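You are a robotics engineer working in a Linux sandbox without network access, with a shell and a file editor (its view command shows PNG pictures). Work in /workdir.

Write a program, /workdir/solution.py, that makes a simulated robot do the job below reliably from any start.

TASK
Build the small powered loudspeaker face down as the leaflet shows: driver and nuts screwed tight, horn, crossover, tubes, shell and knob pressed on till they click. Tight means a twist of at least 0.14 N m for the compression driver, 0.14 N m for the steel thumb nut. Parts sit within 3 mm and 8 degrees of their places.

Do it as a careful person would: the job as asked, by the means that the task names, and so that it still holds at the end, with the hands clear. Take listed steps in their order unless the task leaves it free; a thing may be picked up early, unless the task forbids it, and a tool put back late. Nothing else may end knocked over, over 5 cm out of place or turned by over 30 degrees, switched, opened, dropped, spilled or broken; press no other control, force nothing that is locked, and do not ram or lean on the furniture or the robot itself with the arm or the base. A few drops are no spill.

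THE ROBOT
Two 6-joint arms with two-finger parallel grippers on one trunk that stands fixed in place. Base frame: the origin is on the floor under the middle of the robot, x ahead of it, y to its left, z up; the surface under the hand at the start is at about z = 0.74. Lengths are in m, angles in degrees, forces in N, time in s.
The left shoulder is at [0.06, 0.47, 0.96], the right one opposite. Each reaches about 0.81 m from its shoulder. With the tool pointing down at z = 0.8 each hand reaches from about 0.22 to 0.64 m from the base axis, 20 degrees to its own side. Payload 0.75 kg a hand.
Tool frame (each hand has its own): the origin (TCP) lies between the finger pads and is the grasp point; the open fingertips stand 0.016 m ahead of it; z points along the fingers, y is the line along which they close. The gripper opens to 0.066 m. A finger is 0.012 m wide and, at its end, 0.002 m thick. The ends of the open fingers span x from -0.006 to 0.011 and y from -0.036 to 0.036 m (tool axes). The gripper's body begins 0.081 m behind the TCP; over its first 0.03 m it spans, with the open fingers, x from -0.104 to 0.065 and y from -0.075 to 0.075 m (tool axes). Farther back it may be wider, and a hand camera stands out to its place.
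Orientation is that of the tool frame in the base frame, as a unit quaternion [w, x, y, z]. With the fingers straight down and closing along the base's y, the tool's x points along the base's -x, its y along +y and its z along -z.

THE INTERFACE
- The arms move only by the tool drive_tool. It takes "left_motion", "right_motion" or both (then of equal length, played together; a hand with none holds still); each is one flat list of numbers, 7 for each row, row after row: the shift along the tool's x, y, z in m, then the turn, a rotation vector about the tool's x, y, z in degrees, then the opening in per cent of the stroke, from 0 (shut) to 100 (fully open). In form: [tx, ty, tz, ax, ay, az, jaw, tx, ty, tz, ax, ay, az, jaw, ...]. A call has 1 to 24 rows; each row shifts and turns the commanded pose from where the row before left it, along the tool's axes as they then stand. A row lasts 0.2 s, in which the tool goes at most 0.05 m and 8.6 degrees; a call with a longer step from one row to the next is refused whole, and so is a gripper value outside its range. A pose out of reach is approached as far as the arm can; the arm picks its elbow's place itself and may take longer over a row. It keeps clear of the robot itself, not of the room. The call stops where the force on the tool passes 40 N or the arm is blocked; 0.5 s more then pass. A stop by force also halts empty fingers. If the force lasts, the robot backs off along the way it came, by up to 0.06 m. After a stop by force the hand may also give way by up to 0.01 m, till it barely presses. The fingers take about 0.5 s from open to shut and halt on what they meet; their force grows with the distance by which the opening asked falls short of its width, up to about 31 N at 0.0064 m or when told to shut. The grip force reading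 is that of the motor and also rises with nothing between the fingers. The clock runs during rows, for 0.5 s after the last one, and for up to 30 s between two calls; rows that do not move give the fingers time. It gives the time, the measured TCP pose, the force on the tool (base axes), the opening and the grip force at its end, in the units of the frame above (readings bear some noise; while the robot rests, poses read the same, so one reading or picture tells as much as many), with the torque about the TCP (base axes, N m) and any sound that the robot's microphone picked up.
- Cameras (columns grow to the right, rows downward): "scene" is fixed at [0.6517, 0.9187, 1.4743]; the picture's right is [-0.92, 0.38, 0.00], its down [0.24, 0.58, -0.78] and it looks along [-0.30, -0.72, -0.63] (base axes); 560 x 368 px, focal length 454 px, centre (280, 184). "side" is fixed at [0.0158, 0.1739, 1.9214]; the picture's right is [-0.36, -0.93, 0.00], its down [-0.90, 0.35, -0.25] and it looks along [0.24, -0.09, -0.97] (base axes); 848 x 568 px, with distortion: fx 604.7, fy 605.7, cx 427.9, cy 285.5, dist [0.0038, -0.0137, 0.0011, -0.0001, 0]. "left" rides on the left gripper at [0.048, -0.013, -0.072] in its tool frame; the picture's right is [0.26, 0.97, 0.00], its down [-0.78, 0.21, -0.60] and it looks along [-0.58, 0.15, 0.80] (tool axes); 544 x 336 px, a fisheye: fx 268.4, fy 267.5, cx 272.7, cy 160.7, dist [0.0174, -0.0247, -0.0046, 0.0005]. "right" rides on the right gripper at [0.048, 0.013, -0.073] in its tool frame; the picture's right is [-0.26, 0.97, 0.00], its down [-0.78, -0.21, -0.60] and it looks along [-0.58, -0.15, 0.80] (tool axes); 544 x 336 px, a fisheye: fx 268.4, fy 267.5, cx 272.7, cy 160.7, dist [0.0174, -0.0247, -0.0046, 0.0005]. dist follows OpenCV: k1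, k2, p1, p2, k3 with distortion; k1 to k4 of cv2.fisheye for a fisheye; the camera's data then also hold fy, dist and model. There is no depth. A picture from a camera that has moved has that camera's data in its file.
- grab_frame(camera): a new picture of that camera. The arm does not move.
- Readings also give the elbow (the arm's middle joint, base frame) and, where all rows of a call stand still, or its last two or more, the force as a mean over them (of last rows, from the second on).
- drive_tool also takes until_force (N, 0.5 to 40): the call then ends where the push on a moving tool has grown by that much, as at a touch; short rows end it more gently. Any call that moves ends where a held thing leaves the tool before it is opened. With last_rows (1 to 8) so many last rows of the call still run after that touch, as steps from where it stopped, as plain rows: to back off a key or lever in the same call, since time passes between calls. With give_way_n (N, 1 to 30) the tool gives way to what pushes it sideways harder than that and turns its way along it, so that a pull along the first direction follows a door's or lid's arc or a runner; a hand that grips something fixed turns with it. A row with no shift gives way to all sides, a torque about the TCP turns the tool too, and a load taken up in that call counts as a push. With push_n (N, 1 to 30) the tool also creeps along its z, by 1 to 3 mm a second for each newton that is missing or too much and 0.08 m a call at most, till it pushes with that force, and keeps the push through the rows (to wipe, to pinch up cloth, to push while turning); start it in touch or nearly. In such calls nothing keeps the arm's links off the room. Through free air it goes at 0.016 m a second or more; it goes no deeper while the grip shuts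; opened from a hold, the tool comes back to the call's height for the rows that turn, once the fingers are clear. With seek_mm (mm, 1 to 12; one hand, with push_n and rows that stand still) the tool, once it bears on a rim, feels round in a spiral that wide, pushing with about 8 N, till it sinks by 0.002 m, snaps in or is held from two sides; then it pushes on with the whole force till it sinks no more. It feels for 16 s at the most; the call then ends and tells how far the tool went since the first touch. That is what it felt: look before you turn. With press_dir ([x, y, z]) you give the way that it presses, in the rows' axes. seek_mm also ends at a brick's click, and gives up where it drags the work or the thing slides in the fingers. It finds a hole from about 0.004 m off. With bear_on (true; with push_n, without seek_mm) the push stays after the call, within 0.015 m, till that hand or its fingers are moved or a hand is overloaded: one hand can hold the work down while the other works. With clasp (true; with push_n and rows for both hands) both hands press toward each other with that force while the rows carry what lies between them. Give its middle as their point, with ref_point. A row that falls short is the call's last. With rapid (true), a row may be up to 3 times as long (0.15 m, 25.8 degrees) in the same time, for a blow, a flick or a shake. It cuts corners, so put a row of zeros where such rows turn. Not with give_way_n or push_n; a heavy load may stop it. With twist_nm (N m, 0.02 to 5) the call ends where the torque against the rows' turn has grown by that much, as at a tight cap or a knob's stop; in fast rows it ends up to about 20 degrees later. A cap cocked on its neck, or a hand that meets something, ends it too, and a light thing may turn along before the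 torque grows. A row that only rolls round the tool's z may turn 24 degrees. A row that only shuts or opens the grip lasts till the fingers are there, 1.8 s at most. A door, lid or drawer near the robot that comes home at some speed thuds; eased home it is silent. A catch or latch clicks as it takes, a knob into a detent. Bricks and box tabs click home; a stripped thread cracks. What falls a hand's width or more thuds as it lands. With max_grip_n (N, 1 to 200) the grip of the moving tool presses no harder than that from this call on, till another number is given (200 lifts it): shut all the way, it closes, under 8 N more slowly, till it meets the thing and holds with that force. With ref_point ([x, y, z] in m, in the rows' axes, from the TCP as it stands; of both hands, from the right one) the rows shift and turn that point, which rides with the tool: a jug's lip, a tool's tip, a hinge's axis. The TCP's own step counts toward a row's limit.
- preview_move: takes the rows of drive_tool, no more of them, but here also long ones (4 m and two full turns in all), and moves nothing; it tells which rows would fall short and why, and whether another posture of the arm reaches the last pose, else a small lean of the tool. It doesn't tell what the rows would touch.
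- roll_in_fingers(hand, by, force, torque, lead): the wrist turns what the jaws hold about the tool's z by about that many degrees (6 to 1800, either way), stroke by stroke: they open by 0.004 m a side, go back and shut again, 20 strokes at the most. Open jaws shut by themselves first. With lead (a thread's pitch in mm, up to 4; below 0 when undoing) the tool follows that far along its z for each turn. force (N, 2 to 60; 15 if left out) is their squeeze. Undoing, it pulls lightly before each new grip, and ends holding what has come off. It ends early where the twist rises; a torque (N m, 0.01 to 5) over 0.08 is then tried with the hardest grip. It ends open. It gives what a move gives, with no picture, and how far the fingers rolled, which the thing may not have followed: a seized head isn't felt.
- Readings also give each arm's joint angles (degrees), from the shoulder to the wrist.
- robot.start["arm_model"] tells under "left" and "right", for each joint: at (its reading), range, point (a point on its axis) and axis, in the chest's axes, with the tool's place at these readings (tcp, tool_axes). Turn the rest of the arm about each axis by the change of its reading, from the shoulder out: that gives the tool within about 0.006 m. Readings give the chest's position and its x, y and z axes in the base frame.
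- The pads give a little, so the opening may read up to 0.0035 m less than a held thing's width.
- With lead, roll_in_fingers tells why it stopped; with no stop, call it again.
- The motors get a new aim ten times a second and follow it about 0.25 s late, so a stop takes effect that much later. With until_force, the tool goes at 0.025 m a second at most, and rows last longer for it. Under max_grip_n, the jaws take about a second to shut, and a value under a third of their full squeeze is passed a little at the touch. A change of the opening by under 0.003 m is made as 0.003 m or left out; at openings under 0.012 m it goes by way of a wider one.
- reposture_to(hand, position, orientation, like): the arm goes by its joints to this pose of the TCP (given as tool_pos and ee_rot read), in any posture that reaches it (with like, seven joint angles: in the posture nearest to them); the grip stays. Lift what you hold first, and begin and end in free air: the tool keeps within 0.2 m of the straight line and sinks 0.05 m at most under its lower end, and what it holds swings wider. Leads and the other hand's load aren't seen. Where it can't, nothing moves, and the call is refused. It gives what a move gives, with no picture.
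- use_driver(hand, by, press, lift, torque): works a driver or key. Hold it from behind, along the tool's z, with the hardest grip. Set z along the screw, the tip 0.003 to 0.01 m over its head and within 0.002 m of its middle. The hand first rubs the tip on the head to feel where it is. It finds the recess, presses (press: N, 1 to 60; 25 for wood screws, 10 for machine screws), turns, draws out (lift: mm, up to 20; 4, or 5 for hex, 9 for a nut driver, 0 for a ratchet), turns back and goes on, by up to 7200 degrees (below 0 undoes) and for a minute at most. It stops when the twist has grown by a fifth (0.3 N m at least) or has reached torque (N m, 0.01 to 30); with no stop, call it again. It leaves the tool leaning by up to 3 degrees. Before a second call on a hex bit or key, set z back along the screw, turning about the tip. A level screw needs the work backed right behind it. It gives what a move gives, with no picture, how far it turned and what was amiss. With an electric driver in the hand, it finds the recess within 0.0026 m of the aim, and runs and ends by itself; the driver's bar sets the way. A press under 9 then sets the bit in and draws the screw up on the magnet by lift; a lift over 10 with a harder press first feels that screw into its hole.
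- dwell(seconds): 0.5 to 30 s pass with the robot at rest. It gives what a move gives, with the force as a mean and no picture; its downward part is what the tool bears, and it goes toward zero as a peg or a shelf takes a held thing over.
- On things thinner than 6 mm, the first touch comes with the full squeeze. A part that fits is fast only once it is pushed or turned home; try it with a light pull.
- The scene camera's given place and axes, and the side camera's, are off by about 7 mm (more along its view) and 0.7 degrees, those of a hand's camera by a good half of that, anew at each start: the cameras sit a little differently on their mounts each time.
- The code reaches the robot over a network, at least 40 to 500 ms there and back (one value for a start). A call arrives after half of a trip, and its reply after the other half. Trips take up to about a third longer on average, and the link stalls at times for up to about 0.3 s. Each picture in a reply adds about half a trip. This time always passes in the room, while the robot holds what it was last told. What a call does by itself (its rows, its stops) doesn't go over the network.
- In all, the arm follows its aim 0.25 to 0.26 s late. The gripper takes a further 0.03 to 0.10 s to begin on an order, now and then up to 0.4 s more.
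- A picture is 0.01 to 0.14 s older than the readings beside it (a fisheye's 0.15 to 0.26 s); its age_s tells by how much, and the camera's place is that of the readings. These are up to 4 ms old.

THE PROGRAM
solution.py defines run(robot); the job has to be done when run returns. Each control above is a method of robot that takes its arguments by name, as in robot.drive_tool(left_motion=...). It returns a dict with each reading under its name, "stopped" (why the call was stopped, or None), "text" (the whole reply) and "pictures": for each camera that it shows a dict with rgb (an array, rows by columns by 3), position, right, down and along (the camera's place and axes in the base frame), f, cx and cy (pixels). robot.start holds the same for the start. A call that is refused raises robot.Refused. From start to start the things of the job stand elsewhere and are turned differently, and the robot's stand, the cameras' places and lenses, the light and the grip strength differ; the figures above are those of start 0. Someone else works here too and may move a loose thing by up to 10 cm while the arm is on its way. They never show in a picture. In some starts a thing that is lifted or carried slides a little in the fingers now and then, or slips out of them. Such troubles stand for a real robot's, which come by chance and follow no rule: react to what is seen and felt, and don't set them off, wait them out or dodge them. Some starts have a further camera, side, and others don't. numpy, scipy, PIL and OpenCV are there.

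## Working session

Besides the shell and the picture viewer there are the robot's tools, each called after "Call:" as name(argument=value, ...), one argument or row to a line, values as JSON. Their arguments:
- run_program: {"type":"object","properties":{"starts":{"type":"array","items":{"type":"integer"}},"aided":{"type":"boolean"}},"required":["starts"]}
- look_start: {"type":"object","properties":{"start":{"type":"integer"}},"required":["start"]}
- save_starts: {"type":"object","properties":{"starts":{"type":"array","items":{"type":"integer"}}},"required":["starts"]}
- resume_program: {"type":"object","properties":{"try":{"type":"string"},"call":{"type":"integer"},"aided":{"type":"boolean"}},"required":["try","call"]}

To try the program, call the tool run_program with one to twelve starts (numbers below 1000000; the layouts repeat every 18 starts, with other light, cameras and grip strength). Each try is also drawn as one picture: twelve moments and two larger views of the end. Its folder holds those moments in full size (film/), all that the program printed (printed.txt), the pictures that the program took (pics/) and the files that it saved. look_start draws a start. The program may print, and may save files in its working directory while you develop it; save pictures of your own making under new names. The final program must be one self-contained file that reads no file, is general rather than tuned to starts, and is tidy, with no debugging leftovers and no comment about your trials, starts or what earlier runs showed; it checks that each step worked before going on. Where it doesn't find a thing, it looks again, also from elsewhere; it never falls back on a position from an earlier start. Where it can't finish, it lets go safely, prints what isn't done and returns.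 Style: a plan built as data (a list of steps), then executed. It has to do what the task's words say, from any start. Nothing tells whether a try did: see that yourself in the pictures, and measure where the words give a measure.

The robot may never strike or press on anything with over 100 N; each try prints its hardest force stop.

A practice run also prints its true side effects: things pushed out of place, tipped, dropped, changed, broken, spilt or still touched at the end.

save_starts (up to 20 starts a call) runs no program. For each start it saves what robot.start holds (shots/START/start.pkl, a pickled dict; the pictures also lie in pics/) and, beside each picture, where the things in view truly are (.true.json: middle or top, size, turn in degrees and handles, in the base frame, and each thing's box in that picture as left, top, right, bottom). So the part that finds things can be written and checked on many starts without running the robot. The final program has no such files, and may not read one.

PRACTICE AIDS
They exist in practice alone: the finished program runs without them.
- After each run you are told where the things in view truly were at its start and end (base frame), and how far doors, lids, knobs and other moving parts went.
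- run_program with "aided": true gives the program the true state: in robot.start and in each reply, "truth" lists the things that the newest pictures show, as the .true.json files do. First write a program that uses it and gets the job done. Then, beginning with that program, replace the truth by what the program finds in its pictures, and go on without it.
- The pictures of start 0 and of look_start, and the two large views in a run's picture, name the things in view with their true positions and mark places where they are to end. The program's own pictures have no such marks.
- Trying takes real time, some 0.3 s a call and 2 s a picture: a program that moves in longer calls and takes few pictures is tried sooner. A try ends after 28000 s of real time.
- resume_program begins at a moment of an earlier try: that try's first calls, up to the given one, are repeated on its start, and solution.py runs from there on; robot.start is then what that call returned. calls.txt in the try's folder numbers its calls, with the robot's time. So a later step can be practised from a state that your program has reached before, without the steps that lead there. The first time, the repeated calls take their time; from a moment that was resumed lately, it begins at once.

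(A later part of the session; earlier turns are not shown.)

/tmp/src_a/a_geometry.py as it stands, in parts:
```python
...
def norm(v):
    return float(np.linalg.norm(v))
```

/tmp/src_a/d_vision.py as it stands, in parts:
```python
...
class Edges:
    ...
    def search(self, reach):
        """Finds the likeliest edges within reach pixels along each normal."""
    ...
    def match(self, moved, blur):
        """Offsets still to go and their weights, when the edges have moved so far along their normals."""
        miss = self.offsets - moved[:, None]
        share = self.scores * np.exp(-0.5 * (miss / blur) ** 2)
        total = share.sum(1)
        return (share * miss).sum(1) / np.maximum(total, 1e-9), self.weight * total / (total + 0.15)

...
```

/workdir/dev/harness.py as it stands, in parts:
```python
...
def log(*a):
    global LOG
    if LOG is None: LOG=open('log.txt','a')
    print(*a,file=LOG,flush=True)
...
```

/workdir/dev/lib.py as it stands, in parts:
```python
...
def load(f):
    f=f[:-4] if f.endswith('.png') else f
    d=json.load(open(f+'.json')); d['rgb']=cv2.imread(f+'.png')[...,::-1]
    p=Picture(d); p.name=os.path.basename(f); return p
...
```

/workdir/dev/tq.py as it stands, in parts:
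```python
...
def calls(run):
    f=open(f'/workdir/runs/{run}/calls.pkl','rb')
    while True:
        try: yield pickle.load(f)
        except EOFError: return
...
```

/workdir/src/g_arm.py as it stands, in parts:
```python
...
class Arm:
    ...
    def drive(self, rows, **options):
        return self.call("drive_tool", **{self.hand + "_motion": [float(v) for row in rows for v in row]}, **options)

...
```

```bash
cd /workdir && cat src/j_planner.py
```

```text
# ---------------------------------------------------------------- planning

ROUND = 24
STEEPEST = 51
STOPOVER = 4.0
TURNING_SPARE = 8 * MM
ELBOW_ROOM, ROLLS_ON = 0.13, 0.12
ON_THE_WAY = np.linspace(0, 1, 13)
FINGERTIPS = np.array([3.5, 0, 16]) * MM
HAND_CORNERS = np.array([(-104, 0, -81), (60, 0, -63), (75, 0, -83), (-1.6, 0, 11), (8.5, 0, 11)]) * MM


@dataclass(frozen=True)
class Handling:
    """How a part is held, in kg, mm and degrees: at which points, how far down the fingers, and from where.

    It looks the same after so many turns. With a length its ends look the same, too; keyed, they differ in use.
    A round one that lies on its side is tipped by so many degrees.
    """
    mass: float
    width: float
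    points: tuple
    depth: float
    turns: int
    azimuths: tuple = (0,)
    tilt: int = 48
    slant: float = 0.0
    length: float = 0.0
    keyed: bool = False
    tipped: float = 90.0

    def opening(self, spare=18 * MM):
        return min(self.width * MM + spare, STROKE)

    @property
    def lift(self):
        """How high the part is carried over what is under it."""
        return 0.021 + 0.022 * self.mass

    @cached_property
    def ends(self):
        return [np.eye(4)] + [pose((0, 0, self.length * MM), about("y", 180))] * (self.length > 0)

    @cached_property
    def grips(self):
        """Tool poses in the part's frame, apart from its symmetries; some are for when it has fallen on its head."""
        tilts = [(tilt, 0) for tilt in range(-self.tilt, self.tilt + 1, 8)]
        tilts += [(tilt, 7) for tilt in (-156, -132, 132, 156, 180) if self.tilt > 120]
        return np.array([end @ pose((point - lower * UP) * MM, about("z", azimuth) @ about("x", self.slant))
                         @ pose(rotation=about("y", tilt) @ DOWN) @ pose((-2.5 * MM, 0, -self.depth * MM))
                         for end in self.ends[:1 + self.keyed] for point in self.points for azimuth in self.azimuths
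                         for tilt, lower in tilts])

    @cached_property
    def symmetries(self):
        return np.array([end @ flat_pose(0, 0, 0, 360 * i / self.turns)
                         for end in self.ends[:2 - self.keyed] for i in range(self.turns)])


HANDLING = {
    "woofer": Handling(0.55, 54, ((0, 0, 45),), 6, 4, tuple(range(0, 90, 15))),
    "nut": Handling(0.03, 21, ((0, 0, 17),), 9, ROUND, tilt=128, tipped=77),
    "crossover": Handling(0.05, 25, ((0, 0, 14),), 9, 2, (45, 60, 75, 90, 105, 120, 135)),
    "horn": Handling(0.06, 30, ((0, 0, 30),), 9, 2, tuple(range(0, 180, 15))),
    "driver": Handling(0.2, 52, ((0, 0, 17),), 8, ROUND, tilt=128),
    "tube": Handling(0.01, 26, ((0, 0, 40),), 9, ROUND, tilt=104, length=55),
    "shell": Handling(0.4, 45, ((5, 72, 84), (5, -72, 84)), 4, 1, (0, 180)),
    "amplifier": Handling(0.25, 44, ((-18, 0, 26),), 9, 1, (90, 270)),
    "knob": Handling(0.01, 22, ((0, 0, 12),), 10, ROUND, tilt=128),
    "baffle": Handling(0.0, 5, tuple((x, y, 24) for x in (-20, 10) for y in (-86.7, 86.7)), 13.5, 1, (0, 180)),
}
# Holds that only serve to slide a part out of an awkward place.
MAKESHIFT = {
    "tube": Handling(0.0, 54, ((0, 0, 27.5),), 13, ROUND, (0,), 0, 90, 55),
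    "nut": Handling(0.0, 22, ((0, 0, 11),), 13, ROUND, (0,), 0, 90),
    "knob": Handling(0.0, 17, ((0, 0, 8.5),), 13, ROUND, (0,), 0, 90),
    "crossover": Handling(0.0, 25, ((0, 0, 18),), 14, 2, (0, 15, 30, 150, 165)),
    "amplifier": Handling(0.0, 49, ((-18, 0, 26),), 9, 1, (68, 79, 101, 112, 248, 259, 281, 292)),
    "shell": Handling(0.0, 12, ((171.5, 0, 62),), 9, 1, (90, 270)),
}


@dataclass
class Leg:
    """One carry: twin is a symmetry of the thing, in whose frame the tool takes it at grip and brings it to goal."""
    arm: Arm
    thing: Thing
    handling: Handling
    twin: np.ndarray
    grip: np.ndarray
    goal: np.ndarray
    cost: float
    last: bool = True


def makeshifts(thing):
    return [MAKESHIFT[thing.kind]] if thing.kind in MAKESHIFT else []


def cheapest(legs):
    return min(legs, key=lambda leg: leg.cost, default=None)


def stands(place):
    return abs(place[2, 2]) > 0.7


def level(place):
    """A round thing's pose, turned about its axis so that y is level if it lies."""
    return place if stands(place) else place @ flat_pose(0, 0, 0, np.degrees(np.arctan2(place[2, 1], place[2, 0])))


def resting(shape, tilt):
    """The pose of a shape that is tipped by so many degrees and set on the origin."""
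    corners = shape.corners @ about("y", tilt).T
    return pose((-(corners[:, 0].min() + corners[:, 0].max()) / 2, 0, -corners[:, 2].min()), about("y", tilt))


def settled(thing, place):
    """How a thing comes to rest when it is let go of at a place on the table."""
    if stands(place) or thing.handling.turns != ROUND:
        return place
    middle, yaw = apply(place, thing.shape.corners[:, 2].max() / 2 * UP), np.degrees(np.arctan2(*place[1::-1, 2]))
    return flat_pose(*middle[:2], TABLE, yaw) @ resting(thing.shape, thing.handling.tipped)


def upright_grip(thing, yaw):
    point = apply(thing.pose(), np.array(thing.handling.points[0]) * MM)
    return backed(pose(point, about("z", yaw) @ DOWN), (thing.handling.depth - 2) * MM)


def outline_of(thing):
    """Points round the thing as it is seen from above when it rests, in its own frame."""
    if thing.handling.turns == ROUND or not stands(thing.pose()):
        return thing.shape.corners
    hull = np.pad(cv2.convexHull(thing.shape.corners[:, :2].astype(np.float32))[:, 0], ((0, 0), (0, 1)))
    return np.vstack([along_line(a, b, 0.015)[:, :3] for a, b in zip(hull, np.roll(hull, 1, 0))] + [hull])


def slid(place, shifts):
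    """A pose after each of some shifts in x, y and degrees about its own upright."""
    places = np.tile(place, (len(shifts), 1, 1))
    places[:, :3, :3] = Rotation.from_euler("z", shifts[:, 2:], degrees=True).as_matrix() @ place[:3, :3]
    places[:, :2, 3] += shifts[:, :2]
    return places


def gap_to(thing, places, points):
    """Least level distance of some points from an oblong thing at each of the places."""
    local = (points[:, :2] - places[:, None, :2, 3]) @ places[:, :2, :2]
    return np.linalg.norm(np.maximum(np.abs(local) - thing.shape.corners[:, :2].max(0), 0), axis=-1).min(1)


def grid_of(*ranges):
    return np.array(list(itertools.product(*ranges)), float)


def stopovers(first, lay, pick, last, price, may_stay):
    """The cheapest chain of places that leads from the first grips to the last, with its cost.

    For each place and grip, lay and pick are the costs of setting the thing down there and of taking it again.
    """
    onward = last
    for _ in range(4):
        later = (pick + onward).min(1) + price
        onward = np.minimum(last, (lay + later[:, None]).min(0))
    total = (first + lay).min(1) + np.minimum(later, price + 60 if may_stay else np.inf)
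    stops = [np.argmin(total)]
    for _ in range(3):
        grip = np.argmin(pick[stops[-1]] + onward)
        if onward[grip] < last[grip]:
            stops.append(np.argmin(lay[:, grip] + later))
    return total.min(), stops


class Planner:
    """Chooses arms, grips and places on the table."""

    def __init__(self, arms, room):
        self.arms, self.room, self.chance = arms, room, np.random.default_rng(0)

    @staticmethod
    def strain(arm, tools, rise=0.0, load=0.0):
        """Cost of working at tool poses, with room to go up from them; with a rise, of joining parts there."""
        upward, cost = tools[..., 2, :3], np.full(tools.shape[:-2], np.inf)
        able = (upward[..., 2] < -np.cos(np.radians(STEEPEST))) & (np.abs(upward[..., 1]) < 0.25)
        able &= (upward @ HAND_CORNERS.T).min(-1) + tools[..., 2, 3] > TABLE + 6 * MM
        tools, upward = tools[able], upward[able]
        cost[able] = np.max([arm.kinematics.strain(lifted(tools, up), load) for up in (0, rise + 0.015)], 0)
        cost[able] += 25 * np.abs(upward[:, 1]) + 4 * (rise > 0) * upward[:, 0] ** 2
        return cost

    def holds(self, arm, handling, places, rise=0.0):
        """Least cost of each grip on a part at each of the places, whatever is around."""
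        twins = np.array_split(places[:, None, None] @ handling.symmetries[:, None], len(places) // 100 + 1)
        return np.vstack([self.strain(arm, some @ handling.grips, rise, handling.mass).min(1) for some in twins])

    def choices(self, arm, handling, place, relief, wanted=True, rise=0.0):
        """For each wanted grip, the least cost of it on a part at a place, and the symmetric place that gives it."""
        places = place @ handling.symmetries
        tools = places[:, None] @ handling.grips
        cost = np.where(wanted, self.strain(arm, tools, rise, handling.mass), np.inf)
        able, cloud = np.isfinite(cost), hand_cloud(arm, handling.opening())
        cost[able] += np.max([relief.crowding(backed(tools[able], back), cloud) for back in (0, 0.02, 0.05)], 0)
        cost[able] += 0.16 * np.abs(arm.kinematics.solve(tools[able])[:, 5]) + self.chance.uniform(0, 0.12, able.sum())
        return cost.min(0), places[cost.argmin(0)]

    def takes(self, thing, handling, relief):
        """For each arm the cost of each grip on the thing where it is, and the symmetry that goes with it."""
        own, result = Relief([(t.shape, t.pose()) for t in self.room.things if thing in (t, t.root())]), {}
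        here = level(thing.pose()) if handling.turns == ROUND else thing.pose()
        for arm in self.arms:
            cost, places = self.choices(arm, handling, here, relief)
            cloud = hand_cloud(arm, handling.opening())
            cost[own.clearance(places @ handling.grips, cloud, 2 * MM) < 0.4 * MM] = np.inf
            result[arm] = cost, inverse(thing.pose()) @ places
        return result

    def can_take(self, thing, ghosts=()):
        takes = self.takes(thing, thing.handling, self.room.relief(thing, ghosts))
        return any(cost.min() < 8 for cost, _ in takes.values())

    def walls_in(self, ghosts, thing):
        return self.can_take(thing) and not self.can_take(thing, ghosts)

    def legs(self, thing, handling, takes, goal, relief, rise=0.0):
        """The best carry to a goal for each arm that has one."""
        for arm, (cost, twins) in takes.items():
            more, places = self.choices(arm, handling, goal, relief, np.isfinite(cost), rise)
            i = np.argmin(cost + more)
            if np.isfinite(more[i]):
                yield Leg(arm, thing, handling, twins[i], handling.grips[i], places[i], cost[i] + more[i])

    def spots(self, thing, relief):
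        """Some poses in which the thing may rest on the table, with a cost for being cramped or far."""
        handling, free, upward = thing.handling, self.room.free(relief), thing.pose()[2, 2]
        grid = grid_of(np.arange(0.22, 0.7, 0.015), np.arange(-0.63, 0.64, 0.015))
        grid = grid[free[cells_of(grid)] > 0.03]
        rests = [flat_pose(0, 0, 0, yaw) for yaw in np.arange(0, 360 / handling.turns, 15)]
        if handling.turns == ROUND and (upward < 0.7 or handling.length):
            lying = resting(thing.shape, 90 if upward < -0.7 else handling.tipped)
            rests = 4 * rests + [flat_pose(0, 0, 0, yaw) @ lying for yaw in range(0, 360, 20)]
            rests += 4 * [resting(thing.shape, 180)] if upward < -0.7 else []
        pairs = self.chance.permutation(len(grid) * len(rests))[:12000]
        places, outline = np.array(rests)[pairs % len(rests)], outline_of(thing)
        places[:, :3, 3] += np.c_[grid[pairs // len(rests)], np.full(len(pairs), TABLE)]
        room = free[cells_of(apply_all(places, np.vstack([outline, outline / 2])))].min(1)
        places, room = places[room > 0.015][:900], room[room > 0.015][:900]
        far = np.linalg.norm(places[:, :2, 3] - thing.pose()[:2, 3], axis=1)
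        brink = np.exp(-self.room.inland[cells_of(places[:, :2, 3])] / ROLLS_ON) * (handling.turns == ROUND)
        return places, (np.maximum(0.04 - room, 0) / 0.015) ** 2 + 4 * far + 4 * brink

    def route(self, thing, goal, rise, ghosts=()):
        """The first carry on the best way to a goal, which may lead over places on the table.

        With ghosts the thing is only put aside for now, where it can be taken when these bodies have come.
        """
        handling, relief, aside = thing.handling, self.room.relief(thing), bool(ghosts)
        takes = self.takes(thing, handling, relief)
        direct = None if aside else cheapest(self.legs(thing, handling, takes, goal, relief, rise))
        limit = direct.cost - 1 if direct else np.inf
        if limit < 6 + 4 * (handling.length > 0):
            return direct
        then = self.room.relief(thing, ghosts) if aside else relief
        places, price = self.spots(thing, then)
        if not len(places):
            return direct

        def among(things, place, up=0.0):
            return np.hstack([self.choices(arm, handling, place, things, rise=up)[0] for arm in self.arms])

        def in_the_open(some, up=0.0):
            return np.hstack([self.holds(arm, handling, some, up) for arm in self.arms])

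        first = np.hstack([takes[arm][0] for arm in self.arms])
        last = in_the_open(goal[None], rise)[0] if aside else among(relief, goal, rise)
        lay, unchecked = in_the_open(places), np.ones(len(places), bool)
        pick = lay.copy()
        for doubt in (*np.arange(0.5, 12, 0.1), np.inf):
            cost, stops = stopovers(first, lay, pick, last, price + STOPOVER + np.where(unchecked, doubt, 0), aside)
            if cost >= limit:
                break
            if not unchecked[stops].any():
                return replace(cheapest(self.legs(thing, handling, takes, places[stops[0]], relief)), last=False)
            for i in [i for i in stops if unchecked[i]]:
                lay[i], unchecked[i] = among(relief, places[i]), False
                pick[i] = among(then, places[i]) if aside else lay[i]
        return direct

    def harm(self, points):
        """How bad it would be for a round part to fall from each of some points, and roll."""
        return 0.004 + (points[..., 2] - TABLE - 0.015) * np.exp(-self.room.inland[cells_of(points)] / ROLLS_ON)

    def detours(self, arm, ends, relief, cloud):
        """Some poses to pass, by which a round part may keep lower and further from the edge on its way."""
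        corner, pitch, counts = np.array([0.2, -0.66]), 0.02, np.array([26, 67])
        grid, shoulder = corner + pitch * grid_of(*map(range, counts)), arm.kinematics.shoulder
        for like in ends:
            bearings = [np.degrees(np.arctan2(*(point - shoulder[:2]).T[::-1])) for point in (grid, like[:2, 3])]
            tools = slid(like, np.c_[grid - like[:2, 3], bearings[0] - bearings[1]])
            tools[:, 2, 3] += 0.02 - relief.clearance(tools, cloud, 20 * MM)
            points = tools[:, None, :3, 3]
            cost = 0.0
            for end in np.broadcast_to([end[None, None, :3, 3] for end in ends], (2, *points.shape)):
                line = end + ON_THE_WAY[:, None] * (points - end)
                cells = np.clip(np.rint((line[..., :2] - corner) / pitch).astype(int), 0, counts - 1)
                line[..., 2] = np.maximum(line[..., 2], tools[cells @ (counts[1], 1), 2, 3]).max(1, keepdims=True)
                line = np.hstack([end, line, points])
                lengths = np.linalg.norm(np.diff(line, axis=1), axis=-1)
                cost += (lengths * self.harm((line[:, 1:] + line[:, :-1]) / 2)).sum(1)
            cost *= 30 + np.maximum(*(arm.kinematics.strain(lifted(tools, up), arm.load) for up in (0, 0.06)))
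            for _ in range(3):
                best = np.argmin(cost)
                if np.isfinite(cost[best]):
                    yield tools[best]
                cost[np.linalg.norm(grid - grid[best], axis=1) < 0.07] = np.inf

    def slide(self, thing):
        """A short way over the table, by a makeshift hold, to where the thing can be taken properly."""
        relief, outline = self.room.relief(thing), outline_of(thing)
        handlings = [replace(thing.handling, mass=0, depth=13), *makeshifts(thing)]
        takes, free = [self.takes(thing, handling, relief) for handling in handlings], self.room.free(relief)
        shifts = grid_of(*[np.arange(-0.09, 0.091, 0.015)] * 2, (-40, -20, 0, 20, 40))
        room = [free[cells_of(apply_all(slid(thing.pose(), share * shifts), outline))].min(1) for share in ON_THE_WAY]
        places = slid(thing.pose(), shifts)
        cost = np.min([self.holds(arm, thing.handling, places).min(1) for arm in self.arms], 0)
        cost += 15 * np.hypot(*shifts[:, :2].T) + np.maximum(0.05 - room[-1], 0) / 0.01
        cost[(np.min(room, 0) < np.minimum(room[0], 0.012)) | (np.hypot(*shifts[:, :2].T) < 0.02)] = np.inf
        for i in np.argsort(cost)[:min(80, np.isfinite(cost).sum())]:
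            if min(self.choices(arm, thing.handling, level(places[i]), relief)[0].min() for arm in self.arms) < 8:
                legs = [self.slide_to(thing, *way, places[i], relief) for way in zip(handlings, takes)]
                if any(legs):
                    return cheapest(filter(None, legs))
        return None

    def slide_to(self, thing, handling, takes, goal, relief):
        """The best way to slide a thing to a goal without turning it over."""
        legs = []
        for arm, (cost, twins) in takes.items():
            tools, able = goal @ twins @ handling.grips, np.isfinite(cost)
            cost = cost + self.strain(arm, tools)
            cost[able] += relief.crowding(tools[able], hand_cloud(arm, handling.opening()))
            i = np.argmin(cost)
            if np.isfinite(cost[i]):
                legs.append(Leg(arm, thing, handling, twins[i], handling.grips[i], goal @ twins[i], cost[i]))
        return cheapest(legs)

    def tow(self, baffle, goal):
        """The best way to slide the baffle to a goal, by its rim or by a stout part on it."""
        legs, relief = [], self.room.relief(baffle)
        for thing in [t for t in self.room.things if t is baffle or t.root() is baffle and t.handling.mass > 0.2]:
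            for rank, handling in enumerate((replace(thing.handling, mass=0), *makeshifts(thing))):
                local = inverse(baffle.pose()) @ thing.pose()
                leg = self.slide_to(thing, handling, self.takes(thing, handling, self.room.relief(thing)), goal @ local,
                                    relief)
                if leg:
                    legs.append(Leg(leg.arm, baffle, handling, np.eye(4), local @ leg.twin @ leg.grip, goal,
                                    leg.cost + 4 * rank))
        return cheapest(legs)

    def set_down(self, arm):
        """The best place on the table for what the arm holds; if it cannot rest properly, just as it hangs."""
        thing, relief = arm.held, self.room.relief(arm.held)
        spots, price = self.spots(thing, relief)
        hanging = pose(rotation=DOWN) @ thing.local()
        height = TABLE + max(-apply(hanging, thing.shape.corners)[:, 2].min(), 0.02)
        for places in (spots[:, None] @ thing.handling.symmetries,
                       np.array([[flat_pose(*spot[:2, 3], height, yaw_of(spot)) @ hanging] for spot in spots])):
            cost = (self.strain(arm, places @ inverse(thing.local()), 0, arm.load) + price[:, None]).ravel()
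            best = np.argsort(cost)[:200]
            places = places.reshape(-1, 4, 4)[best]
            cloud = hand_cloud(arm, thing.handling.opening())
            cost = cost[best] + relief.crowding(places @ inverse(thing.local()), cloud)
            if np.isfinite(cost).any():
                return places[np.argmin(cost)]
        raise Trouble(f"there is no place to set the {thing.kind} down")

    def share_out(self, steps, baffle, ghosts=()):
        """For each step the loose thing that suits it, if there is one, and the cost of bringing it in one carry.

        A thing that is loose on top of others comes first.
        """
        result = {}
        for kind in dict.fromkeys(step.kind for step in steps):
            loose = [thing for thing in self.room.things if thing.kind == kind and not thing.parent]
            wanted = [step for step in steps if step.kind == kind][:len(loose)]
            cost = np.zeros((len(wanted), len(loose)))
            for j, thing in enumerate(loose):
                takes = self.takes(thing, thing.handling, self.room.relief(thing, ghosts))
                for i, step in enumerate(wanted):
                    site = (baffle @ step.nominal())[None]
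                    cost[i, j] = min(20, *((takes[arm][0] + self.holds(arm, thing.handling, site, step.rise * MM)).min()
                                           for arm in self.arms))
            on_top = [apply(thing.pose(), thing.shape.corners)[:, 2].min() > TABLE + 0.012 for thing in loose]
            pairs = zip(*linear_sum_assignment(cost - 25 * np.outer(np.arange(len(wanted)) == 0, on_top)))
            result.update({wanted[i]: (loose[j], cost[i, j]) for i, j in pairs})
        return result

    def upright(self, points):
        """Least cost of a tool that points straight down at each point, with room above it."""
        tools = np.tile(pose(rotation=DOWN), (len(points), 1, 1))
        tools[:, :3, 3] = points + 0.02 * UP
        stretch = np.min([arm.kinematics.stretch(tools) for arm in self.arms], 0)
        return np.where(stretch < REACH - 4 * MM, (np.maximum(stretch - 0.565, 0) / 0.015) ** 2, np.inf)

    def effort(self, places, steps, cramped):
        """How awkward the steps are with the baffle at each of some places.

        Heavy things, and one that is cramped, are to come in one carry.
        """
        cost = np.zeros(len(places))
        for step in sorted(steps, key=lambda step: not step.thread):
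            able, handling = np.flatnonzero(np.isfinite(cost)), HANDLING[step.kind]
            sites = places[able] @ step.nominal()
            if step.thread:
                cost[able] += 0.6 * self.upright(sites[:, :3, 3] + 0.025 * UP)
            for thing in [t for t in self.room.things if t.kind == step.kind]:
                if handling.mass > 0.1 and not step.thread or thing is cramped and step is steps[0]:
                    arm = min(self.arms, key=lambda a: norm(a.kinematics.shoulder - thing.pose()[:3, 3]))
                    cost[able] += 0.6 * self.holds(arm, handling, sites, step.rise * MM).min(1)
        return cost

    def station(self, baffle, steps, stuck, cramped=None):
        """The best place for the baffle from which the steps can be done, and the things in its way.

        It stays off the things that are stuck, and well off one that is cramped.
        """
        here, outline = baffle.pose(), outline_of(baffle)
        shifts = grid_of(np.arange(-0.264, 0.1, 0.012), np.arange(-0.195, 0.2, 0.015), np.arange(-40, 41, 10))
        places = slid(here, shifts)
        core = self.room.inland[cells_of(apply_all(places, outline * (0.85, 0.72, 0)))].min(1)
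        beside = self.room.ground[cells_of(apply_all(places, outline * (1.2, 1.25, 0)))].max(1)
        able = (core > 0) & (beside < TABLE + MM)
        cost = 8 * np.hypot(*shifts[:, :2].T) + np.abs(shifts[:, 2]) / 30 + np.maximum(0.035 - core, 0) / 0.012
        cost[able] += self.effort(places[able], steps, cramped)
        able &= np.isfinite(cost)
        shifts, places, cost, blocked = shifts[able], places[able], cost[able], {}
        for thing in [t for t in self.room.things if t.root() is not baffle and able.any()]:
            points = apply(thing.pose(), outline_of(thing))
            gaps = [gap_to(baffle, slid(here, share * shifts), points) for share in ON_THE_WAY]
            blocked[thing] = np.min(gaps[1:], 0) < np.minimum(0.014, gaps[0] - 3 * MM)
            size = thing.shape.size
            cost += (thing is cramped) * np.maximum(ELBOW_ROOM - gaps[-1], 0) / 0.005
            cost += np.where(blocked[thing], np.inf if thing in stuck else 0.5 + 20 * size,
                             np.maximum(0.3 * size - 0.05 - gaps[-1], 0) / 0.015)
        if np.isfinite(cost).any():
            best = np.argmin(cost)
            return places[best], [thing for thing in blocked if blocked[thing][best]]
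        if len(steps) == 1:
            raise Trouble("there is no place for the baffle within reach")
        return self.station(baffle, steps[:-1], stuck, cramped)

    def viewpoint(self, arm, point, distance, unlike=()):
        """A tool pose from which the camera sees a point from about this distance, and not along the given lines."""
        seat = arm.camera_seat()
        sight = seat[:3, :3] @ unit((0, -0.27, 1))
        turns = [about("z", azimuth) @ about("y", tilt) @ DOWN
                 for azimuth in range(0, 360, 15) for tilt in range(-40, 41, 10)]
        tools = np.array([pose(point - r @ (seat[:3, 3] + distance * sight), r) for r in turns])
        lines = tools[:, :3, :3] @ sight
        cost = arm.kinematics.strain(tools) + 8 * (lines[:, 2] + 1) + 3 * (tools[:, 0, 0] + 1)
        cost += np.degrees(np.abs(arm.kinematics.solve(tools) - arm.q)).max(1) / 60
        for line in unlike:
            cost += 6 * np.exp(-np.square(np.linalg.norm(lines - line, axis=1) / 0.4))
        able = np.flatnonzero(np.isfinite(cost))
        cost[able[self.room.relief().clearance(tools[able], hand_cloud(arm, STROKE), 20 * MM) < 0.02]] = np.inf
        return tools[np.argmin(cost)], cost.min()

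    def stroke(self, thing):
        """The arm that can roll furthest round an upright thing, the yaw at which it begins, and how far it gets."""
        relief, best = self.room.relief(but=thing), (None, 0.0, 0.0)
        yaws = np.arange(0, 360, 10.0)
        tools = np.array([upright_grip(thing, yaw) for yaw in yaws])
        for arm in self.arms:
            order = np.argsort(arm.kinematics.solve(tools)[:, 5])
            free = np.isfinite(arm.kinematics.strain(lifted(tools, 0.012)))
            free &= np.isfinite(relief.crowding(tools, hand_cloud(arm, thing.handling.opening(TURNING_SPARE))))
            for is_free, run in itertools.groupby(order, key=lambda i: free[i]):
                run = list(run)
                span = 10.0 * (len(run) - 1) - arm.kinematics.stretch(tools[0])
                if is_free and span > best[2]:
                    best = arm, yaws[run[0]], span
        return best

    def poke(self, arm, point, rim):
        """The best pose of the shut fingers with their tips on a circle round a point, and its cost."""
        tools = np.array([pose(point, about("z", azimuth)) @ pose((side * rim, 0, 0), about("y", tilt) @ DOWN)
                          @ pose(-FINGERTIPS)
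                          for azimuth, tilt, side in grid_of(range(0, 360, 15), range(-24, 25, 8), SIDES)])
        cost = self.strain(arm, tools, 0.01)
        cost += self.room.relief().crowding(lifted(tools, 0.022), hand_cloud(arm, 0.0))
        return tools[np.argmin(cost)], cost.min()
```

```bash
cd /workdir && n=$(grep -n "open fingers caught" runs/031_start145/log.txt | head -1 | cut -d: -f1); sed -n "$((n-75)),$((n-26))p;$((n+3)),$((n+110))p" runs/031_start145/log.txt | grep -E "twist_nm': 0.(21|09)|rolled|TROUBLE|max_grip_n': (200|17)} .*g=[1-9]" | sed -E "s/drive_tool //; s/pos=//; s/STOP stopped in row/STOP/; s/\(left hand\)//; s/; the commanded.*//" | cut -c1-200
```

```text
  #933 t=1638.8 {'left_motion': 1, 'max_grip_n': 17} [0.4145, 0.0796, 0.8818] F=[2.4, -2.9, 2.0] M=[-0.02, -0.04, -0.01] w=0.02 g=16.6  
  #934 t=1644.8 {'left_motion': 21, 'twist_nm': 0.09} [0.4136, 0.08, 0.8812] F=[0.7, -0.4, 0.4] M=[-0.06, 0.05, 0.07] w=0.0187 g=15.3  
  rolled 329 Progress(turned=1974.2971400301449, careful=0, proofs=0) [ 0.3 -0.1  1.6 -0.1 -0.3 -0. ]
  #939 t=1652.8 {'left_motion': 1, 'max_grip_n': 17} [0.4152, 0.078, 0.8801] F=[-1.9, 1.6, -0.7] M=[-0.02, -0.07, 0.0] w=0.0195 g=15.9  
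  #940 t=1658.3 {'left_motion': 21, 'twist_nm': 0.09} [0.4194, 0.0794, 0.8791] F=[2.6, -0.5, 2.2] M=[0.04, 0.06, -0.1] w=0.0187 g=15.3 STOP 20 : the torque grew by the amount asked
  rolled 294 Progress(turned=2268.026697597079, careful=4, proofs=0) [ 0.3 -0.1  1.  -0.1 -0.3 -0. ]
  #948 t=1668.3 {'left_motion': 1, 'max_grip_n': 200} [0.4137, 0.0818, 0.8802] F=[1.1, -1.8, 0.3] M=[-0.05, -0.05, 0.02] w=0.0198 g=33.4  
  #949 t=1671.9 {'left_motion': 13, 'twist_nm': 0.21} [0.4151, 0.0818, 0.8804] F=[1.7, -1.4, -1.9] M=[-0.03, -0.04, 0.22] w=0.0185 g=32.9  
  rolled 24 Progress(turned=2291.66960396372, careful=4, proofs=1) [ 0.3 -0.1  1.1 -0.1 -0.2 -0. ]
  #955 t=1678.0 {'left_motion': 1, 'max_grip_n': 200} [0.4138, 0.0817, 0.8803] F=[1.7, -2.5, 1.0] M=[0.05, -0.07, -0.01] w=0.0198 g=32.3  
  #956 t=1681.9 {'left_motion': 13, 'twist_nm': 0.21} [0.4149, 0.0826, 0.8805] F=[2.0, -3.3, 0.3] M=[0.03, 0.0, 0.14] w=0.0185 g=32.9  
  rolled 23 Progress(turned=2315.112466340005, careful=3, proofs=1) [ 0.4 -0.   1.2 -0.1 -0.2 -0. ]
  #962 t=1688.0 {'left_motion': 1, 'max_grip_n': 200} [0.4134, 0.0821, 0.8789] F=[1.0, -1.3, 0.1] M=[-0.06, -0.09, 0.09] w=0.0195 g=32.5  
  #963 t=1691.6 {'left_motion': 13, 'twist_nm': 0.21} [0.4147, 0.0844, 0.8787] F=[1.5, -0.9, 0.9] M=[0.07, -0.07, 0.11] w=0.0185 g=33.1  
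  rolled 24 Progress(turned=2339.0345136835786, careful=2, proofs=1) [ 0.4 -0.   1.2 -0.1 -0.2 -0. ]
  #971 t=1699.7 {'left_motion': 1, 'max_grip_n': 200} [0.4141, 0.0819, 0.8778] F=[1.0, -1.4, 1.2] M=[-0.1, 0.21, -0.01] w=0.0195 g=32.6  
  #972 t=1703.3 {'left_motion': 13, 'twist_nm': 0.21} [0.415, 0.0837, 0.8775] F=[2.0, -1.3, -0.2] M=[-0.07, 0.06, 0.03] w=0.0185 g=32.8  
  #1022 t=1786.5 {'left_motion': 1, 'max_grip_n': 200} [0.4137, 0.0915, 0.8805] F=[2.0, -1.9, 0.0] M=[-0.05, -0.11, 0.11] w=0.0198 g=32.6  
  #1023 t=1790.9 {'left_motion': 13, 'twist_nm': 0.21} [0.4145, 0.0937, 0.8809] F=[2.2, -0.5, 0.2] M=[0.07, -0.01, -0.04] w=0.0187 g=33.2  
  rolled 25 Progress(turned=2501.030969319308, careful=3, proofs=0) [ 0.3  0.   1.2 -0.  -0.2 -0. ]
  #1030 t=1798.2 {'left_motion': 1, 'max_grip_n': 200} [0.4138, 0.0914, 0.8808] F=[1.7, -2.8, 1.6] M=[0.07, -0.02, 0.01] w=0.0198 g=32.7  
  #1031 t=1802.2 {'left_motion': 13, 'twist_nm': 0.21} [0.4145, 0.093, 0.8807] F=[-0.5, -1.2, 0.0] M=[0.07, -0.05, 0.0] w=0.0187 g=33.2  
  rolled 24 Progress(turned=2525.528553546434, careful=2, proofs=0) [ 0.3  0.   1.3 -0.1 -0.2 -0. ]
  #1036 t=1807.2 {'left_motion': 1, 'max_grip_n': 200} [0.4137, 0.0918, 0.881] F=[-0.2, 1.2, -0.3] M=[-0.05, 0.07, -0.04] w=0.0195 g=33.2  
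  #1037 t=1808.3 {'left_motion': 13, 'twist_nm': 0.21} [0.4137, 0.0919, 0.881] F=[-0.4, 0.2, 0.3] M=[-0.06, -0.02, -0.1] w=0.0195 g=33.8 STOP 3 : the torque grew by the amount asked
  rolled 1 Progress(turned=2526.4189838556063, careful=4, proofs=1) [ 0.3  0.   1.4 -0.1 -0.2 -0. ]
  #1045 t=1815.8 {'left_motion': 1, 'max_grip_n': 200} [0.4137, 0.0921, 0.8805] F=[-1.5, 1.1, 0.4] M=[-0.05, -0.05, -0.08] w=0.0195 g=33.3  
  #1046 t=1816.9 {'left_motion': 13, 'twist_nm': 0.21} [0.4137, 0.0924, 0.8805] F=[-0.7, -0.5, 1.0] M=[-0.06, 0.01, -0.13] w=0.0198 g=32.4 STOP 3 : the torque grew by the amount asked
  rolled 1 Progress(turned=2527.88840195218, careful=4, proofs=2) [ 0.3  0.   1.4 -0.1 -0.2 -0. ]
  #1053 t=1823.7 {'left_motion': 1, 'max_grip_n': 200} [0.4135, 0.0923, 0.8833] F=[-0.9, 1.0, 2.0] M=[0.0, -0.13, 0.07] w=0.0195 g=32.8  
  #1054 t=1824.7 {'left_motion': 13, 'twist_nm': 0.21} [0.4137, 0.0922, 0.8832] F=[0.1, -1.8, 4.3] M=[0.03, -0.01, -0.12] w=0.0195 g=32.9 STOP 3 : the torque grew by the amount asked
  rolled 1 Progress(turned=2529.0374415463043, careful=4, proofs=3) [ 0.3  0.   1.4 -0.1 -0.2 -0. ]
  #1065 t=1843.6 {'right_motion': 1, 'max_grip_n': 200} [0.3698, -0.295, 0.7654] F=[-1.2, -0.6, 1.4] M=[-0.02, 0.04, -0.03] w=0.0198 g=32.8  
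```

```bash
cd /workdir && cat > dev/tq2.py <<'E'
import sys,re,glob
for f in sorted(glob.glob(f'/workdir/runs/{sys.argv[1]}_start*/log.txt')):
    L=open(f).read().split('\n'); out=''; 
    print(f.split('/')[-2])
    for i,l in enumerate(L):
        if l.startswith('screw '):
            if out: print(out)
            out='   '+l[6:22].ljust(17)
        m=re.search(r"twist_nm': (0\.21|0\.09)\d*}.*M=\[(.*?)\] w=(\S+) g=(\S+)(.*)",l)
        if m and L[i+1].startswith('  rolled'):
            r=int(L[i+1].split()[1]); t=float(re.search(r'turned=([\d.]+)',L[i+1]).group(1)); mz=float(m.group(2).split(',')[2]); st='S' if 'torque grew' in m.group(5) else 'L' if 'left the' in m.group(5) else '?' if 'STOP' in m.group(5) else ''
            if m.group(1)=='0.09':
                if st: out+=f' <{t:.0f}{st}>'
            else: out+=f' {r}{st}/{mz*100:.0f}'
    print(out)
E
python3 dev/tq2.py 031
```

```text
031_start136
   first woofer nut  <2301S> 24/25 23/18 23/16 23/1 23/12 <2447S> 24/11 24/-4 23/3 24/3 <2574S> 24/3 2S/-19 23/-5 23/1 24/2 24/-18 <2727S> 24/-4 1S/-11 1S/-11 1S/-10
   second woofer nu  <2251S> 19S/-5 20S/-1 21S/-9
   compression driv  <1093S> 10S/-9 1S/-28 1S/-29
   first plate nut   <2520S> 23/24 24/19 24/18 23/10 23/7 24/12 <2692S> 24/3 24/9 23/1 24/1 <2822S> 24/-2 2S/-14 24/-4 2S/-15 23/0 24/3 1S/-10
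   second plate nut  <2181S> 15S/0 13S/0 12S/-14
031_start137
   first woofer nut  <2176S> 23/20 2S/-11 3S/-16
   second woofer nu  <2300S> 14S/-8 15S/-10 20S/-11
   compression driv  <1068S> 13S/-9 1S/-29 1S/-10
   first plate nut   <2264S> 24/9 23/-3 3S/-18 24/6 1S/-10 1S/-5
   second plate nut  <2229S> 5S/-1 5S/-12 5S/-11
031_start138
   first woofer nut  <2267S> 24/3 24/13 1S/0 1S/-4 1S/-11
   second woofer nu  <2297S> 19S/-10 19S/-9 21S/-15
   compression driv  <1120S> 12S/-10 1S/-17 1S/-21
   first plate nut   <2192S> 16S/2 21S/-1 21S/-12
   second plate nut  <2270S> 24/2 2S/-5 3S/-5 2S/0
031_start139
   first woofer nut  <2338S> 9S/-3 2S/-13 2S/-16
   second woofer nu  <2192S> 17S/-24 19S/-14 20S/-16
   compression driv  <1129S> 6S/-4 6S/6 1S/-28
   first plate nut   <2243S> 11S/-5 10S/-18 10S/-10
   second plate nut  <2227S> 12S/-14 4S/-3 1S/-14
031_start140
   first woofer nut  <2251S> 13S/-12 14S/-12 15S/-9
   second woofer nu  <2205S> 12S/-8 13S/-4 14S/-13
   compression driv  <1125S> 8S/4 2S/-32 4S/-30
   first plate nut   <2249S> 8S/-11 9S/-9 11S/-8
   second plate nut  <2267S> 24/-1 4S/-7 6S/-6 2S/-1
031_start141
   first woofer nut  <2271S> 23/24 23/11 23/7 24/2 24/2 <2422S> 24/5 2S/-15 23/5 24/5 24/1 2S/-8 2S/-12
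   second woofer nu  <2270S> 23/4 24/7 3S/-5 1S/-1 1S/-11
   compression driv  <1083S> 8S/10 2S/-27 3S/-29
   first plate nut   <2243S> 11S/-18 13S/-11 13S/-11
   second plate nut  <2238S> 14S/3 10S/-2 10S/-10
031_start142
   first woofer nut  <2201S> 7S/-7 7S/-12 7S/-14
   second woofer nu  <2282S> 17S/-5 11S/-3 11S/-11
   compression driv  <1130S> 18S/-30 2S/-27 1S/-1
   first plate nut   <2240S> 14S/-4 12S/-16 12S/-12
   second plate nut  <2232S> 12S/-7 3S/-8 3S/-13
031_start143
   first woofer nut  <2198S> 23/24 23/15 24/15 23/5 24/10 <2345S> 23/4 23/5 24/5 24/3 <2473S> 24/-1 24/3 2S/-18 24/-2 24/-5 24/-5 24/-5 <2707L> 2S/-11 24/2 24/5 1S/-5 24/5 1S/-5
   second woofer nu  <2215S> 24/17 1S/-5 1S/-10 2S/-6
   compression driv  <1073S> 4S/4 3S/-33 2S/-27
   first plate nut   <2216S> 9S/-12 3S/3 1S/-6
   second plate nut  <2236S> 12S/-5 7S/-4 7S/-12
031_start144
   first woofer nut  <2577S> 18S/-13 18S/-15 23/28
   second woofer nu  <2251S> 24/7 24/4 24/0 24/-8 <2452L> 23/4 24/4 24/2 24/-2 <2621L> 24/2 23/0 24/-5 24/2 <2752S> 23/-2 24/-4 24/-7 1S/-14 2S/-13 24/1 23/1 24/2 1S/-12
   compression driv  <1138S> 10S/2 3S/-28 2S/-23
   first plate nut   <2167S> 23/12 4S/3 2S/-13 3S/-13
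   second plate nut  <2333S> 4S/-9 2S/1 1S/-1
031_start145
   first woofer nut  <2247S> 10S/-9 12S/-9 13S/-14
   second woofer nu  <2215S> 8S/-4 3S/6 2S/-9
   compression driv  <1080S> 11S/-10 3S/-15 3S/-26
   first plate nut   <2268S> 24/22 23/14 24/11 23/3 24/0 <2476L>
   first plate nut   25/-4 24/0 1S/-10 1S/-13 1S/-12
   second plate nut  <2252S> 22S/1 23S/6 23/18 23/21
```

```bash
cd /workdir && cat dev/tq.py | head -30; cat > dev/tq3.py <<'E'
import sys,re,pickle,numpy as np
run,name=sys.argv[1],sys.argv[2]
L=open(f'/workdir/runs/{run}/log.txt').read().split('\n')
a=[i for i,l in enumerate(L) if l.startswith('screw '+name)][0]
b=[i for i,l in enumerate(L) if i>a and l.startswith('fit ') and name not in l][0]
ns=[int(m.group(1)) for l in L[a:b] for m in [re.match(r'  #(\d+) ',l)] if m]
fh=open(f'/workdir/runs/{run}/calls.pkl','rb'); pos=None
while True:
    try: c=pickle.load(fh)
    except EOFError: break
    if c[0]<ns[0]: continue
    if c[0]>ns[-1]: break
    if c[1]=='drive_tool':
        h='left' if 'left_motion' in c[2] else 'right'; pos=np.array(c[3][h+'_tool_pos'])
        if c[2].get('twist_nm',0.16)!=0.16: print(f"   stroke tw={c[2]['twist_nm']:.2f} roll={c[3][h+'_joint angles'][-1]} Mz={c[3][h+'_moment'][2]} w={c[3][h+'_grip_width']} {'STOP' if c[3]['stopped'] else ''}",end=' ')
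    elif pos is not None:
        t=[u for u in c[3]['truth'] if 'nut' in u['name']]
        if t:
            u=min(t,key=lambda u:np.linalg.norm(np.array(u['centre'])-pos)); bf=[v['yaw'] for v in c[3]['truth'] if 'baffle' in v['name']]
            print('#',c[0],'nut yaw',u['yaw'],'z',u['centre'][2],u['foot_top_z'],'baffle',bf)
E
python3 dev/tq3.py 031_start136 "first woofer" | tail -36; python3 dev/tq3.py 031_start144 "second woofer" | tail -38
```

```text
"""shoulder torque (model) and z progress for loaded moves"""
from harness import *
def calls(run):
    f=open(f'/workdir/runs/{run}/calls.pkl','rb')
    while True:
        try: yield pickle.load(f)
        except EOFError: return
if __name__=='__main__':
  for run in sorted(os.path.basename(r) for r in glob.glob('/workdir/runs/'+sys.argv[1])):
    st=pickle.load(open(f'/workdir/runs/{run}/start.pkl','rb')); K={h:Kinematics(st['arm_model'][h],np.array(st['chest position'])) for h in('left','right')}
    last={}; out=[]
    for c in calls(run):
        if c[1]=='grab_frame': continue
        h='left' if 'left_motion' in c[2] else 'right'; load=c[4][h=='right'][0]; q=K[h].solve(tool_of(c[3],h)); t=K[h].weight(q,load)
        if h in last and load>.2 and t[1]>9.5:
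            dq=np.degrees(q[1]-last[h][1]); F=np.array(c[3][h+'_wrist_force'])
            out.append(f"#{c[0]} {load} t{t[1]:.1f} dq{dq:.1f} F{norm(F+(0,0,9.81*load)):.0f}{'B' if c[3]['stopped'] else ''}")
        last[h]=q
    print(run,' | '.join(out))
# 210 nut yaw 106.0 z 0.78 [0.769, 0.791] baffle [-66.0]
# 212 nut yaw 106.0 z 0.78 [0.769, 0.791] baffle [-66.0]
# 215 nut yaw 106.0 z 0.78 [0.769, 0.791] baffle [-66.0]
   stroke tw=0.09 roll=-165.8 Mz=0.09 w=0.0202  # 221 nut yaw 137.0 z 0.779 [0.768, 0.79] baffle [-66.0]
   stroke tw=0.09 roll=-166.4 Mz=0.06 w=0.0188  # 229 nut yaw 165.0 z 0.778 [0.767, 0.789] baffle [-66.0]
   stroke tw=0.09 roll=-165.5 Mz=0.05 w=0.0188  # 235 nut yaw -151.0 z 0.778 [0.767, 0.789] baffle [-66.0]
   stroke tw=0.09 roll=-165.6 Mz=0.05 w=0.0188  # 243 nut yaw -106.0 z 0.777 [0.766, 0.788] baffle [-66.0]
   stroke tw=0.09 roll=-166.0 Mz=0.07 w=0.0189  # 250 nut yaw -61.0 z 0.776 [0.765, 0.787] baffle [-66.0]
   stroke tw=0.09 roll=-164.6 Mz=0.07 w=0.0189  # 256 nut yaw -15.0 z 0.776 [0.765, 0.787] baffle [-67.0]
   stroke tw=0.09 roll=-165.2 Mz=-0.1 w=0.0188 STOP # 264 nut yaw 31.0 z 0.775 [0.764, 0.786] baffle [-67.0]
   stroke tw=0.21 roll=139.4 Mz=0.25 w=0.0185  # 272 nut yaw 21.0 z 0.775 [0.764, 0.786] baffle [-67.0]
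   stroke tw=0.21 roll=139.3 Mz=0.18 w=0.0185  # 280 nut yaw 20.0 z 0.775 [0.764, 0.786] baffle [-67.0]
   stroke tw=0.21 roll=139.4 Mz=0.16 w=0.0185  # 287 nut yaw 20.0 z 0.775 [0.764, 0.786] baffle [-67.0]
   stroke tw=0.21 roll=139.2 Mz=0.01 w=0.0185  # 294 nut yaw 19.0 z 0.775 [0.764, 0.786] baffle [-67.0]
   stroke tw=0.21 roll=139.7 Mz=0.12 w=0.0186  # 300 nut yaw 19.0 z 0.775 [0.764, 0.786] baffle [-67.0]
   stroke tw=0.09 roll=132.2 Mz=-0.02 w=0.019 STOP # 306 nut yaw 19.0 z 0.775 [0.764, 0.786] baffle [-67.0]
   stroke tw=0.21 roll=138.5 Mz=0.11 w=0.0186  # 314 nut yaw 18.0 z 0.775 [0.764, 0.786] baffle [-67.0]
   stroke tw=0.21 roll=139.1 Mz=-0.04 w=0.0185  # 320 nut yaw 18.0 z 0.775 [0.764, 0.786] baffle [-67.0]
   stroke tw=0.21 roll=139.6 Mz=0.03 w=0.0188  # 326 nut yaw 17.0 z 0.775 [0.764, 0.786] baffle [-67.0]
   stroke tw=0.21 roll=138.2 Mz=0.03 w=0.0186  # 334 nut yaw 17.0 z 0.775 [0.764, 0.786] baffle [-67.0]
# 337 nut yaw 17.0 z 0.775 [0.764, 0.786] baffle [-67.0]
# 339 nut yaw 17.0 z 0.775 [0.764, 0.786] baffle [-67.0]
   stroke tw=0.09 roll=130.6 Mz=-0.05 w=0.019 STOP # 345 nut yaw 17.0 z 0.775 [0.764, 0.786] baffle [-67.0]
   stroke tw=0.21 roll=138.6 Mz=0.03 w=0.0188  # 353 nut yaw 16.0 z 0.775 [0.764, 0.786] baffle [-67.0]
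   stroke tw=0.21 roll=160.6 Mz=-0.19 w=0.0197 STOP # 359 nut yaw 16.0 z 0.775 [0.764, 0.786] baffle [-67.0]
   stroke tw=0.21 roll=139.5 Mz=-0.05 w=0.0188  # 367 nut yaw 16.0 z 0.775 [0.764, 0.786] baffle [-67.0]
   stroke tw=0.21 roll=139.6 Mz=0.01 w=0.0188  # 373 nut yaw 15.0 z 0.775 [0.764, 0.786] baffle [-67.0]
   stroke tw=0.21 roll=139.3 Mz=0.02 w=0.0188  # 379 nut yaw 15.0 z 0.775 [0.764, 0.786] baffle [-67.0]
   stroke tw=0.21 roll=139.2 Mz=-0.18 w=0.0188  # 385 nut yaw 14.0 z 0.775 [0.764, 0.786] baffle [-67.0]
   stroke tw=0.09 roll=129.7 Mz=0.02 w=0.0189 STOP # 391 nut yaw 14.0 z 0.775 [0.764, 0.786] baffle [-67.0]
   stroke tw=0.21 roll=138.6 Mz=-0.04 w=0.0189  # 399 nut yaw 13.0 z 0.775 [0.764, 0.786] baffle [-67.0]
   stroke tw=0.21 roll=161.9 Mz=-0.11 w=0.0197 STOP # 406 nut yaw 13.0 z 0.775 [0.764, 0.786] baffle [-67.0]
   stroke tw=0.21 roll=161.5 Mz=-0.11 w=0.0197 STOP # 411 nut yaw 13.0 z 0.775 [0.764, 0.786] baffle [-67.0]
   stroke tw=0.21 roll=161.5 Mz=-0.1 w=0.0197 STOP # 417 nut yaw 13.0 z 0.775 [0.764, 0.786] baffle [-67.0]
   stroke tw=0.09 roll=-158.5 Mz=0.05 w=0.0189  # 312 nut yaw -142.0 z 0.779 [0.768, 0.79] baffle [-79.0]
   stroke tw=0.09 roll=-158.1 Mz=0.05 w=0.0189  # 318 nut yaw -98.0 z 0.778 [0.767, 0.789] baffle [-79.0]
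   stroke tw=0.09 roll=-158.6 Mz=0.1 w=0.0186  # 324 nut yaw -52.0 z 0.778 [0.767, 0.789] baffle [-79.0]
   stroke tw=0.09 roll=-157.6 Mz=0.07 w=0.0186  # 330 nut yaw 20.0 z 0.777 [0.766, 0.788] baffle [-79.0]
   stroke tw=0.09 roll=-158.0 Mz=0.03 w=0.0202  # 337 nut yaw 61.0 z 0.776 [0.765, 0.787] baffle [-79.0]
   stroke tw=0.09 roll=-158.3 Mz=0.04 w=0.02  # 345 nut yaw 103.0 z 0.776 [0.765, 0.787] baffle [-79.0]
   stroke tw=0.09 roll=-157.9 Mz=0.02 w=0.0191  # 351 nut yaw 166.0 z 0.775 [0.764, 0.786] baffle [-79.0]
   stroke tw=0.09 roll=140.1 Mz=-0.21 w=0.0191 STOP # 358 nut yaw 152.0 z 0.775 [0.764, 0.786] baffle [-79.0]
   stroke tw=0.21 roll=136.4 Mz=0.07 w=0.0186  # 366 nut yaw 152.0 z 0.775 [0.764, 0.786] baffle [-79.0]
   stroke tw=0.21 roll=137.0 Mz=0.04 w=0.0186  # 372 nut yaw 151.0 z 0.775 [0.764, 0.786] baffle [-79.0]
   stroke tw=0.21 roll=136.4 Mz=0.0 w=0.0186  # 377 nut yaw 151.0 z 0.775 [0.764, 0.786] baffle [-79.0]
   stroke tw=0.21 roll=135.8 Mz=-0.08 w=0.0186  # 382 nut yaw 150.0 z 0.775 [0.764, 0.786] baffle [-79.0]
   stroke tw=0.09 roll=53.1 Mz=-0.03 w=0.0 STOP # 389 nut yaw 152.0 z 0.775 [0.764, 0.786] baffle [-77.0]
# 393 nut yaw 152.0 z 0.775 [0.764, 0.786] baffle [-77.0]
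# 395 nut yaw 152.0 z 0.775 [0.764, 0.786] baffle [-77.0]
   stroke tw=0.21 roll=136.0 Mz=0.04 w=0.0186  # 401 nut yaw 152.0 z 0.775 [0.764, 0.786] baffle [-77.0]
   stroke tw=0.21 roll=135.7 Mz=0.04 w=0.0186  # 409 nut yaw 151.0 z 0.775 [0.764, 0.786] baffle [-77.0]
   stroke tw=0.21 roll=135.4 Mz=0.02 w=0.0186  # 416 nut yaw 151.0 z 0.775 [0.764, 0.786] baffle [-77.0]
   stroke tw=0.21 roll=135.9 Mz=-0.02 w=0.0186  # 422 nut yaw 150.0 z 0.775 [0.764, 0.786] baffle [-77.0]
   stroke tw=0.09 roll=85.6 Mz=0.05 w=0.0 STOP # 429 nut yaw 151.0 z 0.775 [0.764, 0.786] baffle [-76.0]
# 433 nut yaw 151.0 z 0.775 [0.764, 0.786] baffle [-76.0]
# 435 nut yaw 151.0 z 0.775 [0.764, 0.786] baffle [-76.0]
   stroke tw=0.21 roll=135.2 Mz=0.02 w=0.0186  # 443 nut yaw 151.0 z 0.775 [0.764, 0.786] baffle [-76.0]
   stroke tw=0.21 roll=134.6 Mz=0.0 w=0.0186  # 448 nut yaw 150.0 z 0.775 [0.764, 0.786] baffle [-76.0]
   stroke tw=0.21 roll=135.5 Mz=-0.05 w=0.0186  # 456 nut yaw 150.0 z 0.775 [0.764, 0.786] baffle [-76.0]
   stroke tw=0.21 roll=135.0 Mz=0.02 w=0.0186  # 462 nut yaw 150.0 z 0.775 [0.764, 0.786] baffle [-75.0]
   stroke tw=0.09 roll=121.8 Mz=-0.07 w=0.0191 STOP # 467 nut yaw 150.0 z 0.775 [0.764, 0.786] baffle [-75.0]
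# 471 nut yaw 150.0 z 0.775 [0.764, 0.786] baffle [-75.0]
# 473 nut yaw 150.0 z 0.775 [0.764, 0.786] baffle [-75.0]
   stroke tw=0.21 roll=135.1 Mz=-0.02 w=0.0186  # 479 nut yaw 150.0 z 0.775 [0.764, 0.786] baffle [-75.0]
   stroke tw=0.21 roll=135.9 Mz=-0.04 w=0.0186  # 485 nut yaw 149.0 z 0.775 [0.764, 0.786] baffle [-75.0]
   stroke tw=0.21 roll=135.0 Mz=-0.07 w=0.0186  # 491 nut yaw 149.0 z 0.775 [0.764, 0.786] baffle [-75.0]
   stroke tw=0.21 roll=158.1 Mz=-0.14 w=0.0198 STOP # 497 nut yaw 149.0 z 0.775 [0.764, 0.786] baffle [-75.0]
   stroke tw=0.21 roll=157.0 Mz=-0.13 w=0.0198 STOP # 506 nut yaw 149.0 z 0.775 [0.764, 0.786] baffle [-75.0]
   stroke tw=0.21 roll=135.1 Mz=0.01 w=0.0189  # 515 nut yaw 148.0 z 0.775 [0.764, 0.786] baffle [-75.0]
   stroke tw=0.21 roll=136.2 Mz=0.01 w=0.0189  # 521 nut yaw 148.0 z 0.775 [0.764, 0.786] baffle [-75.0]
   stroke tw=0.21 roll=134.9 Mz=0.02 w=0.0189  # 528 nut yaw 147.0 z 0.775 [0.764, 0.786] baffle [-75.0]
   stroke tw=0.21 roll=158.3 Mz=-0.12 w=0.0198 STOP # 535 nut yaw 147.0 z 0.775 [0.764, 0.786] baffle [-75.0]
```

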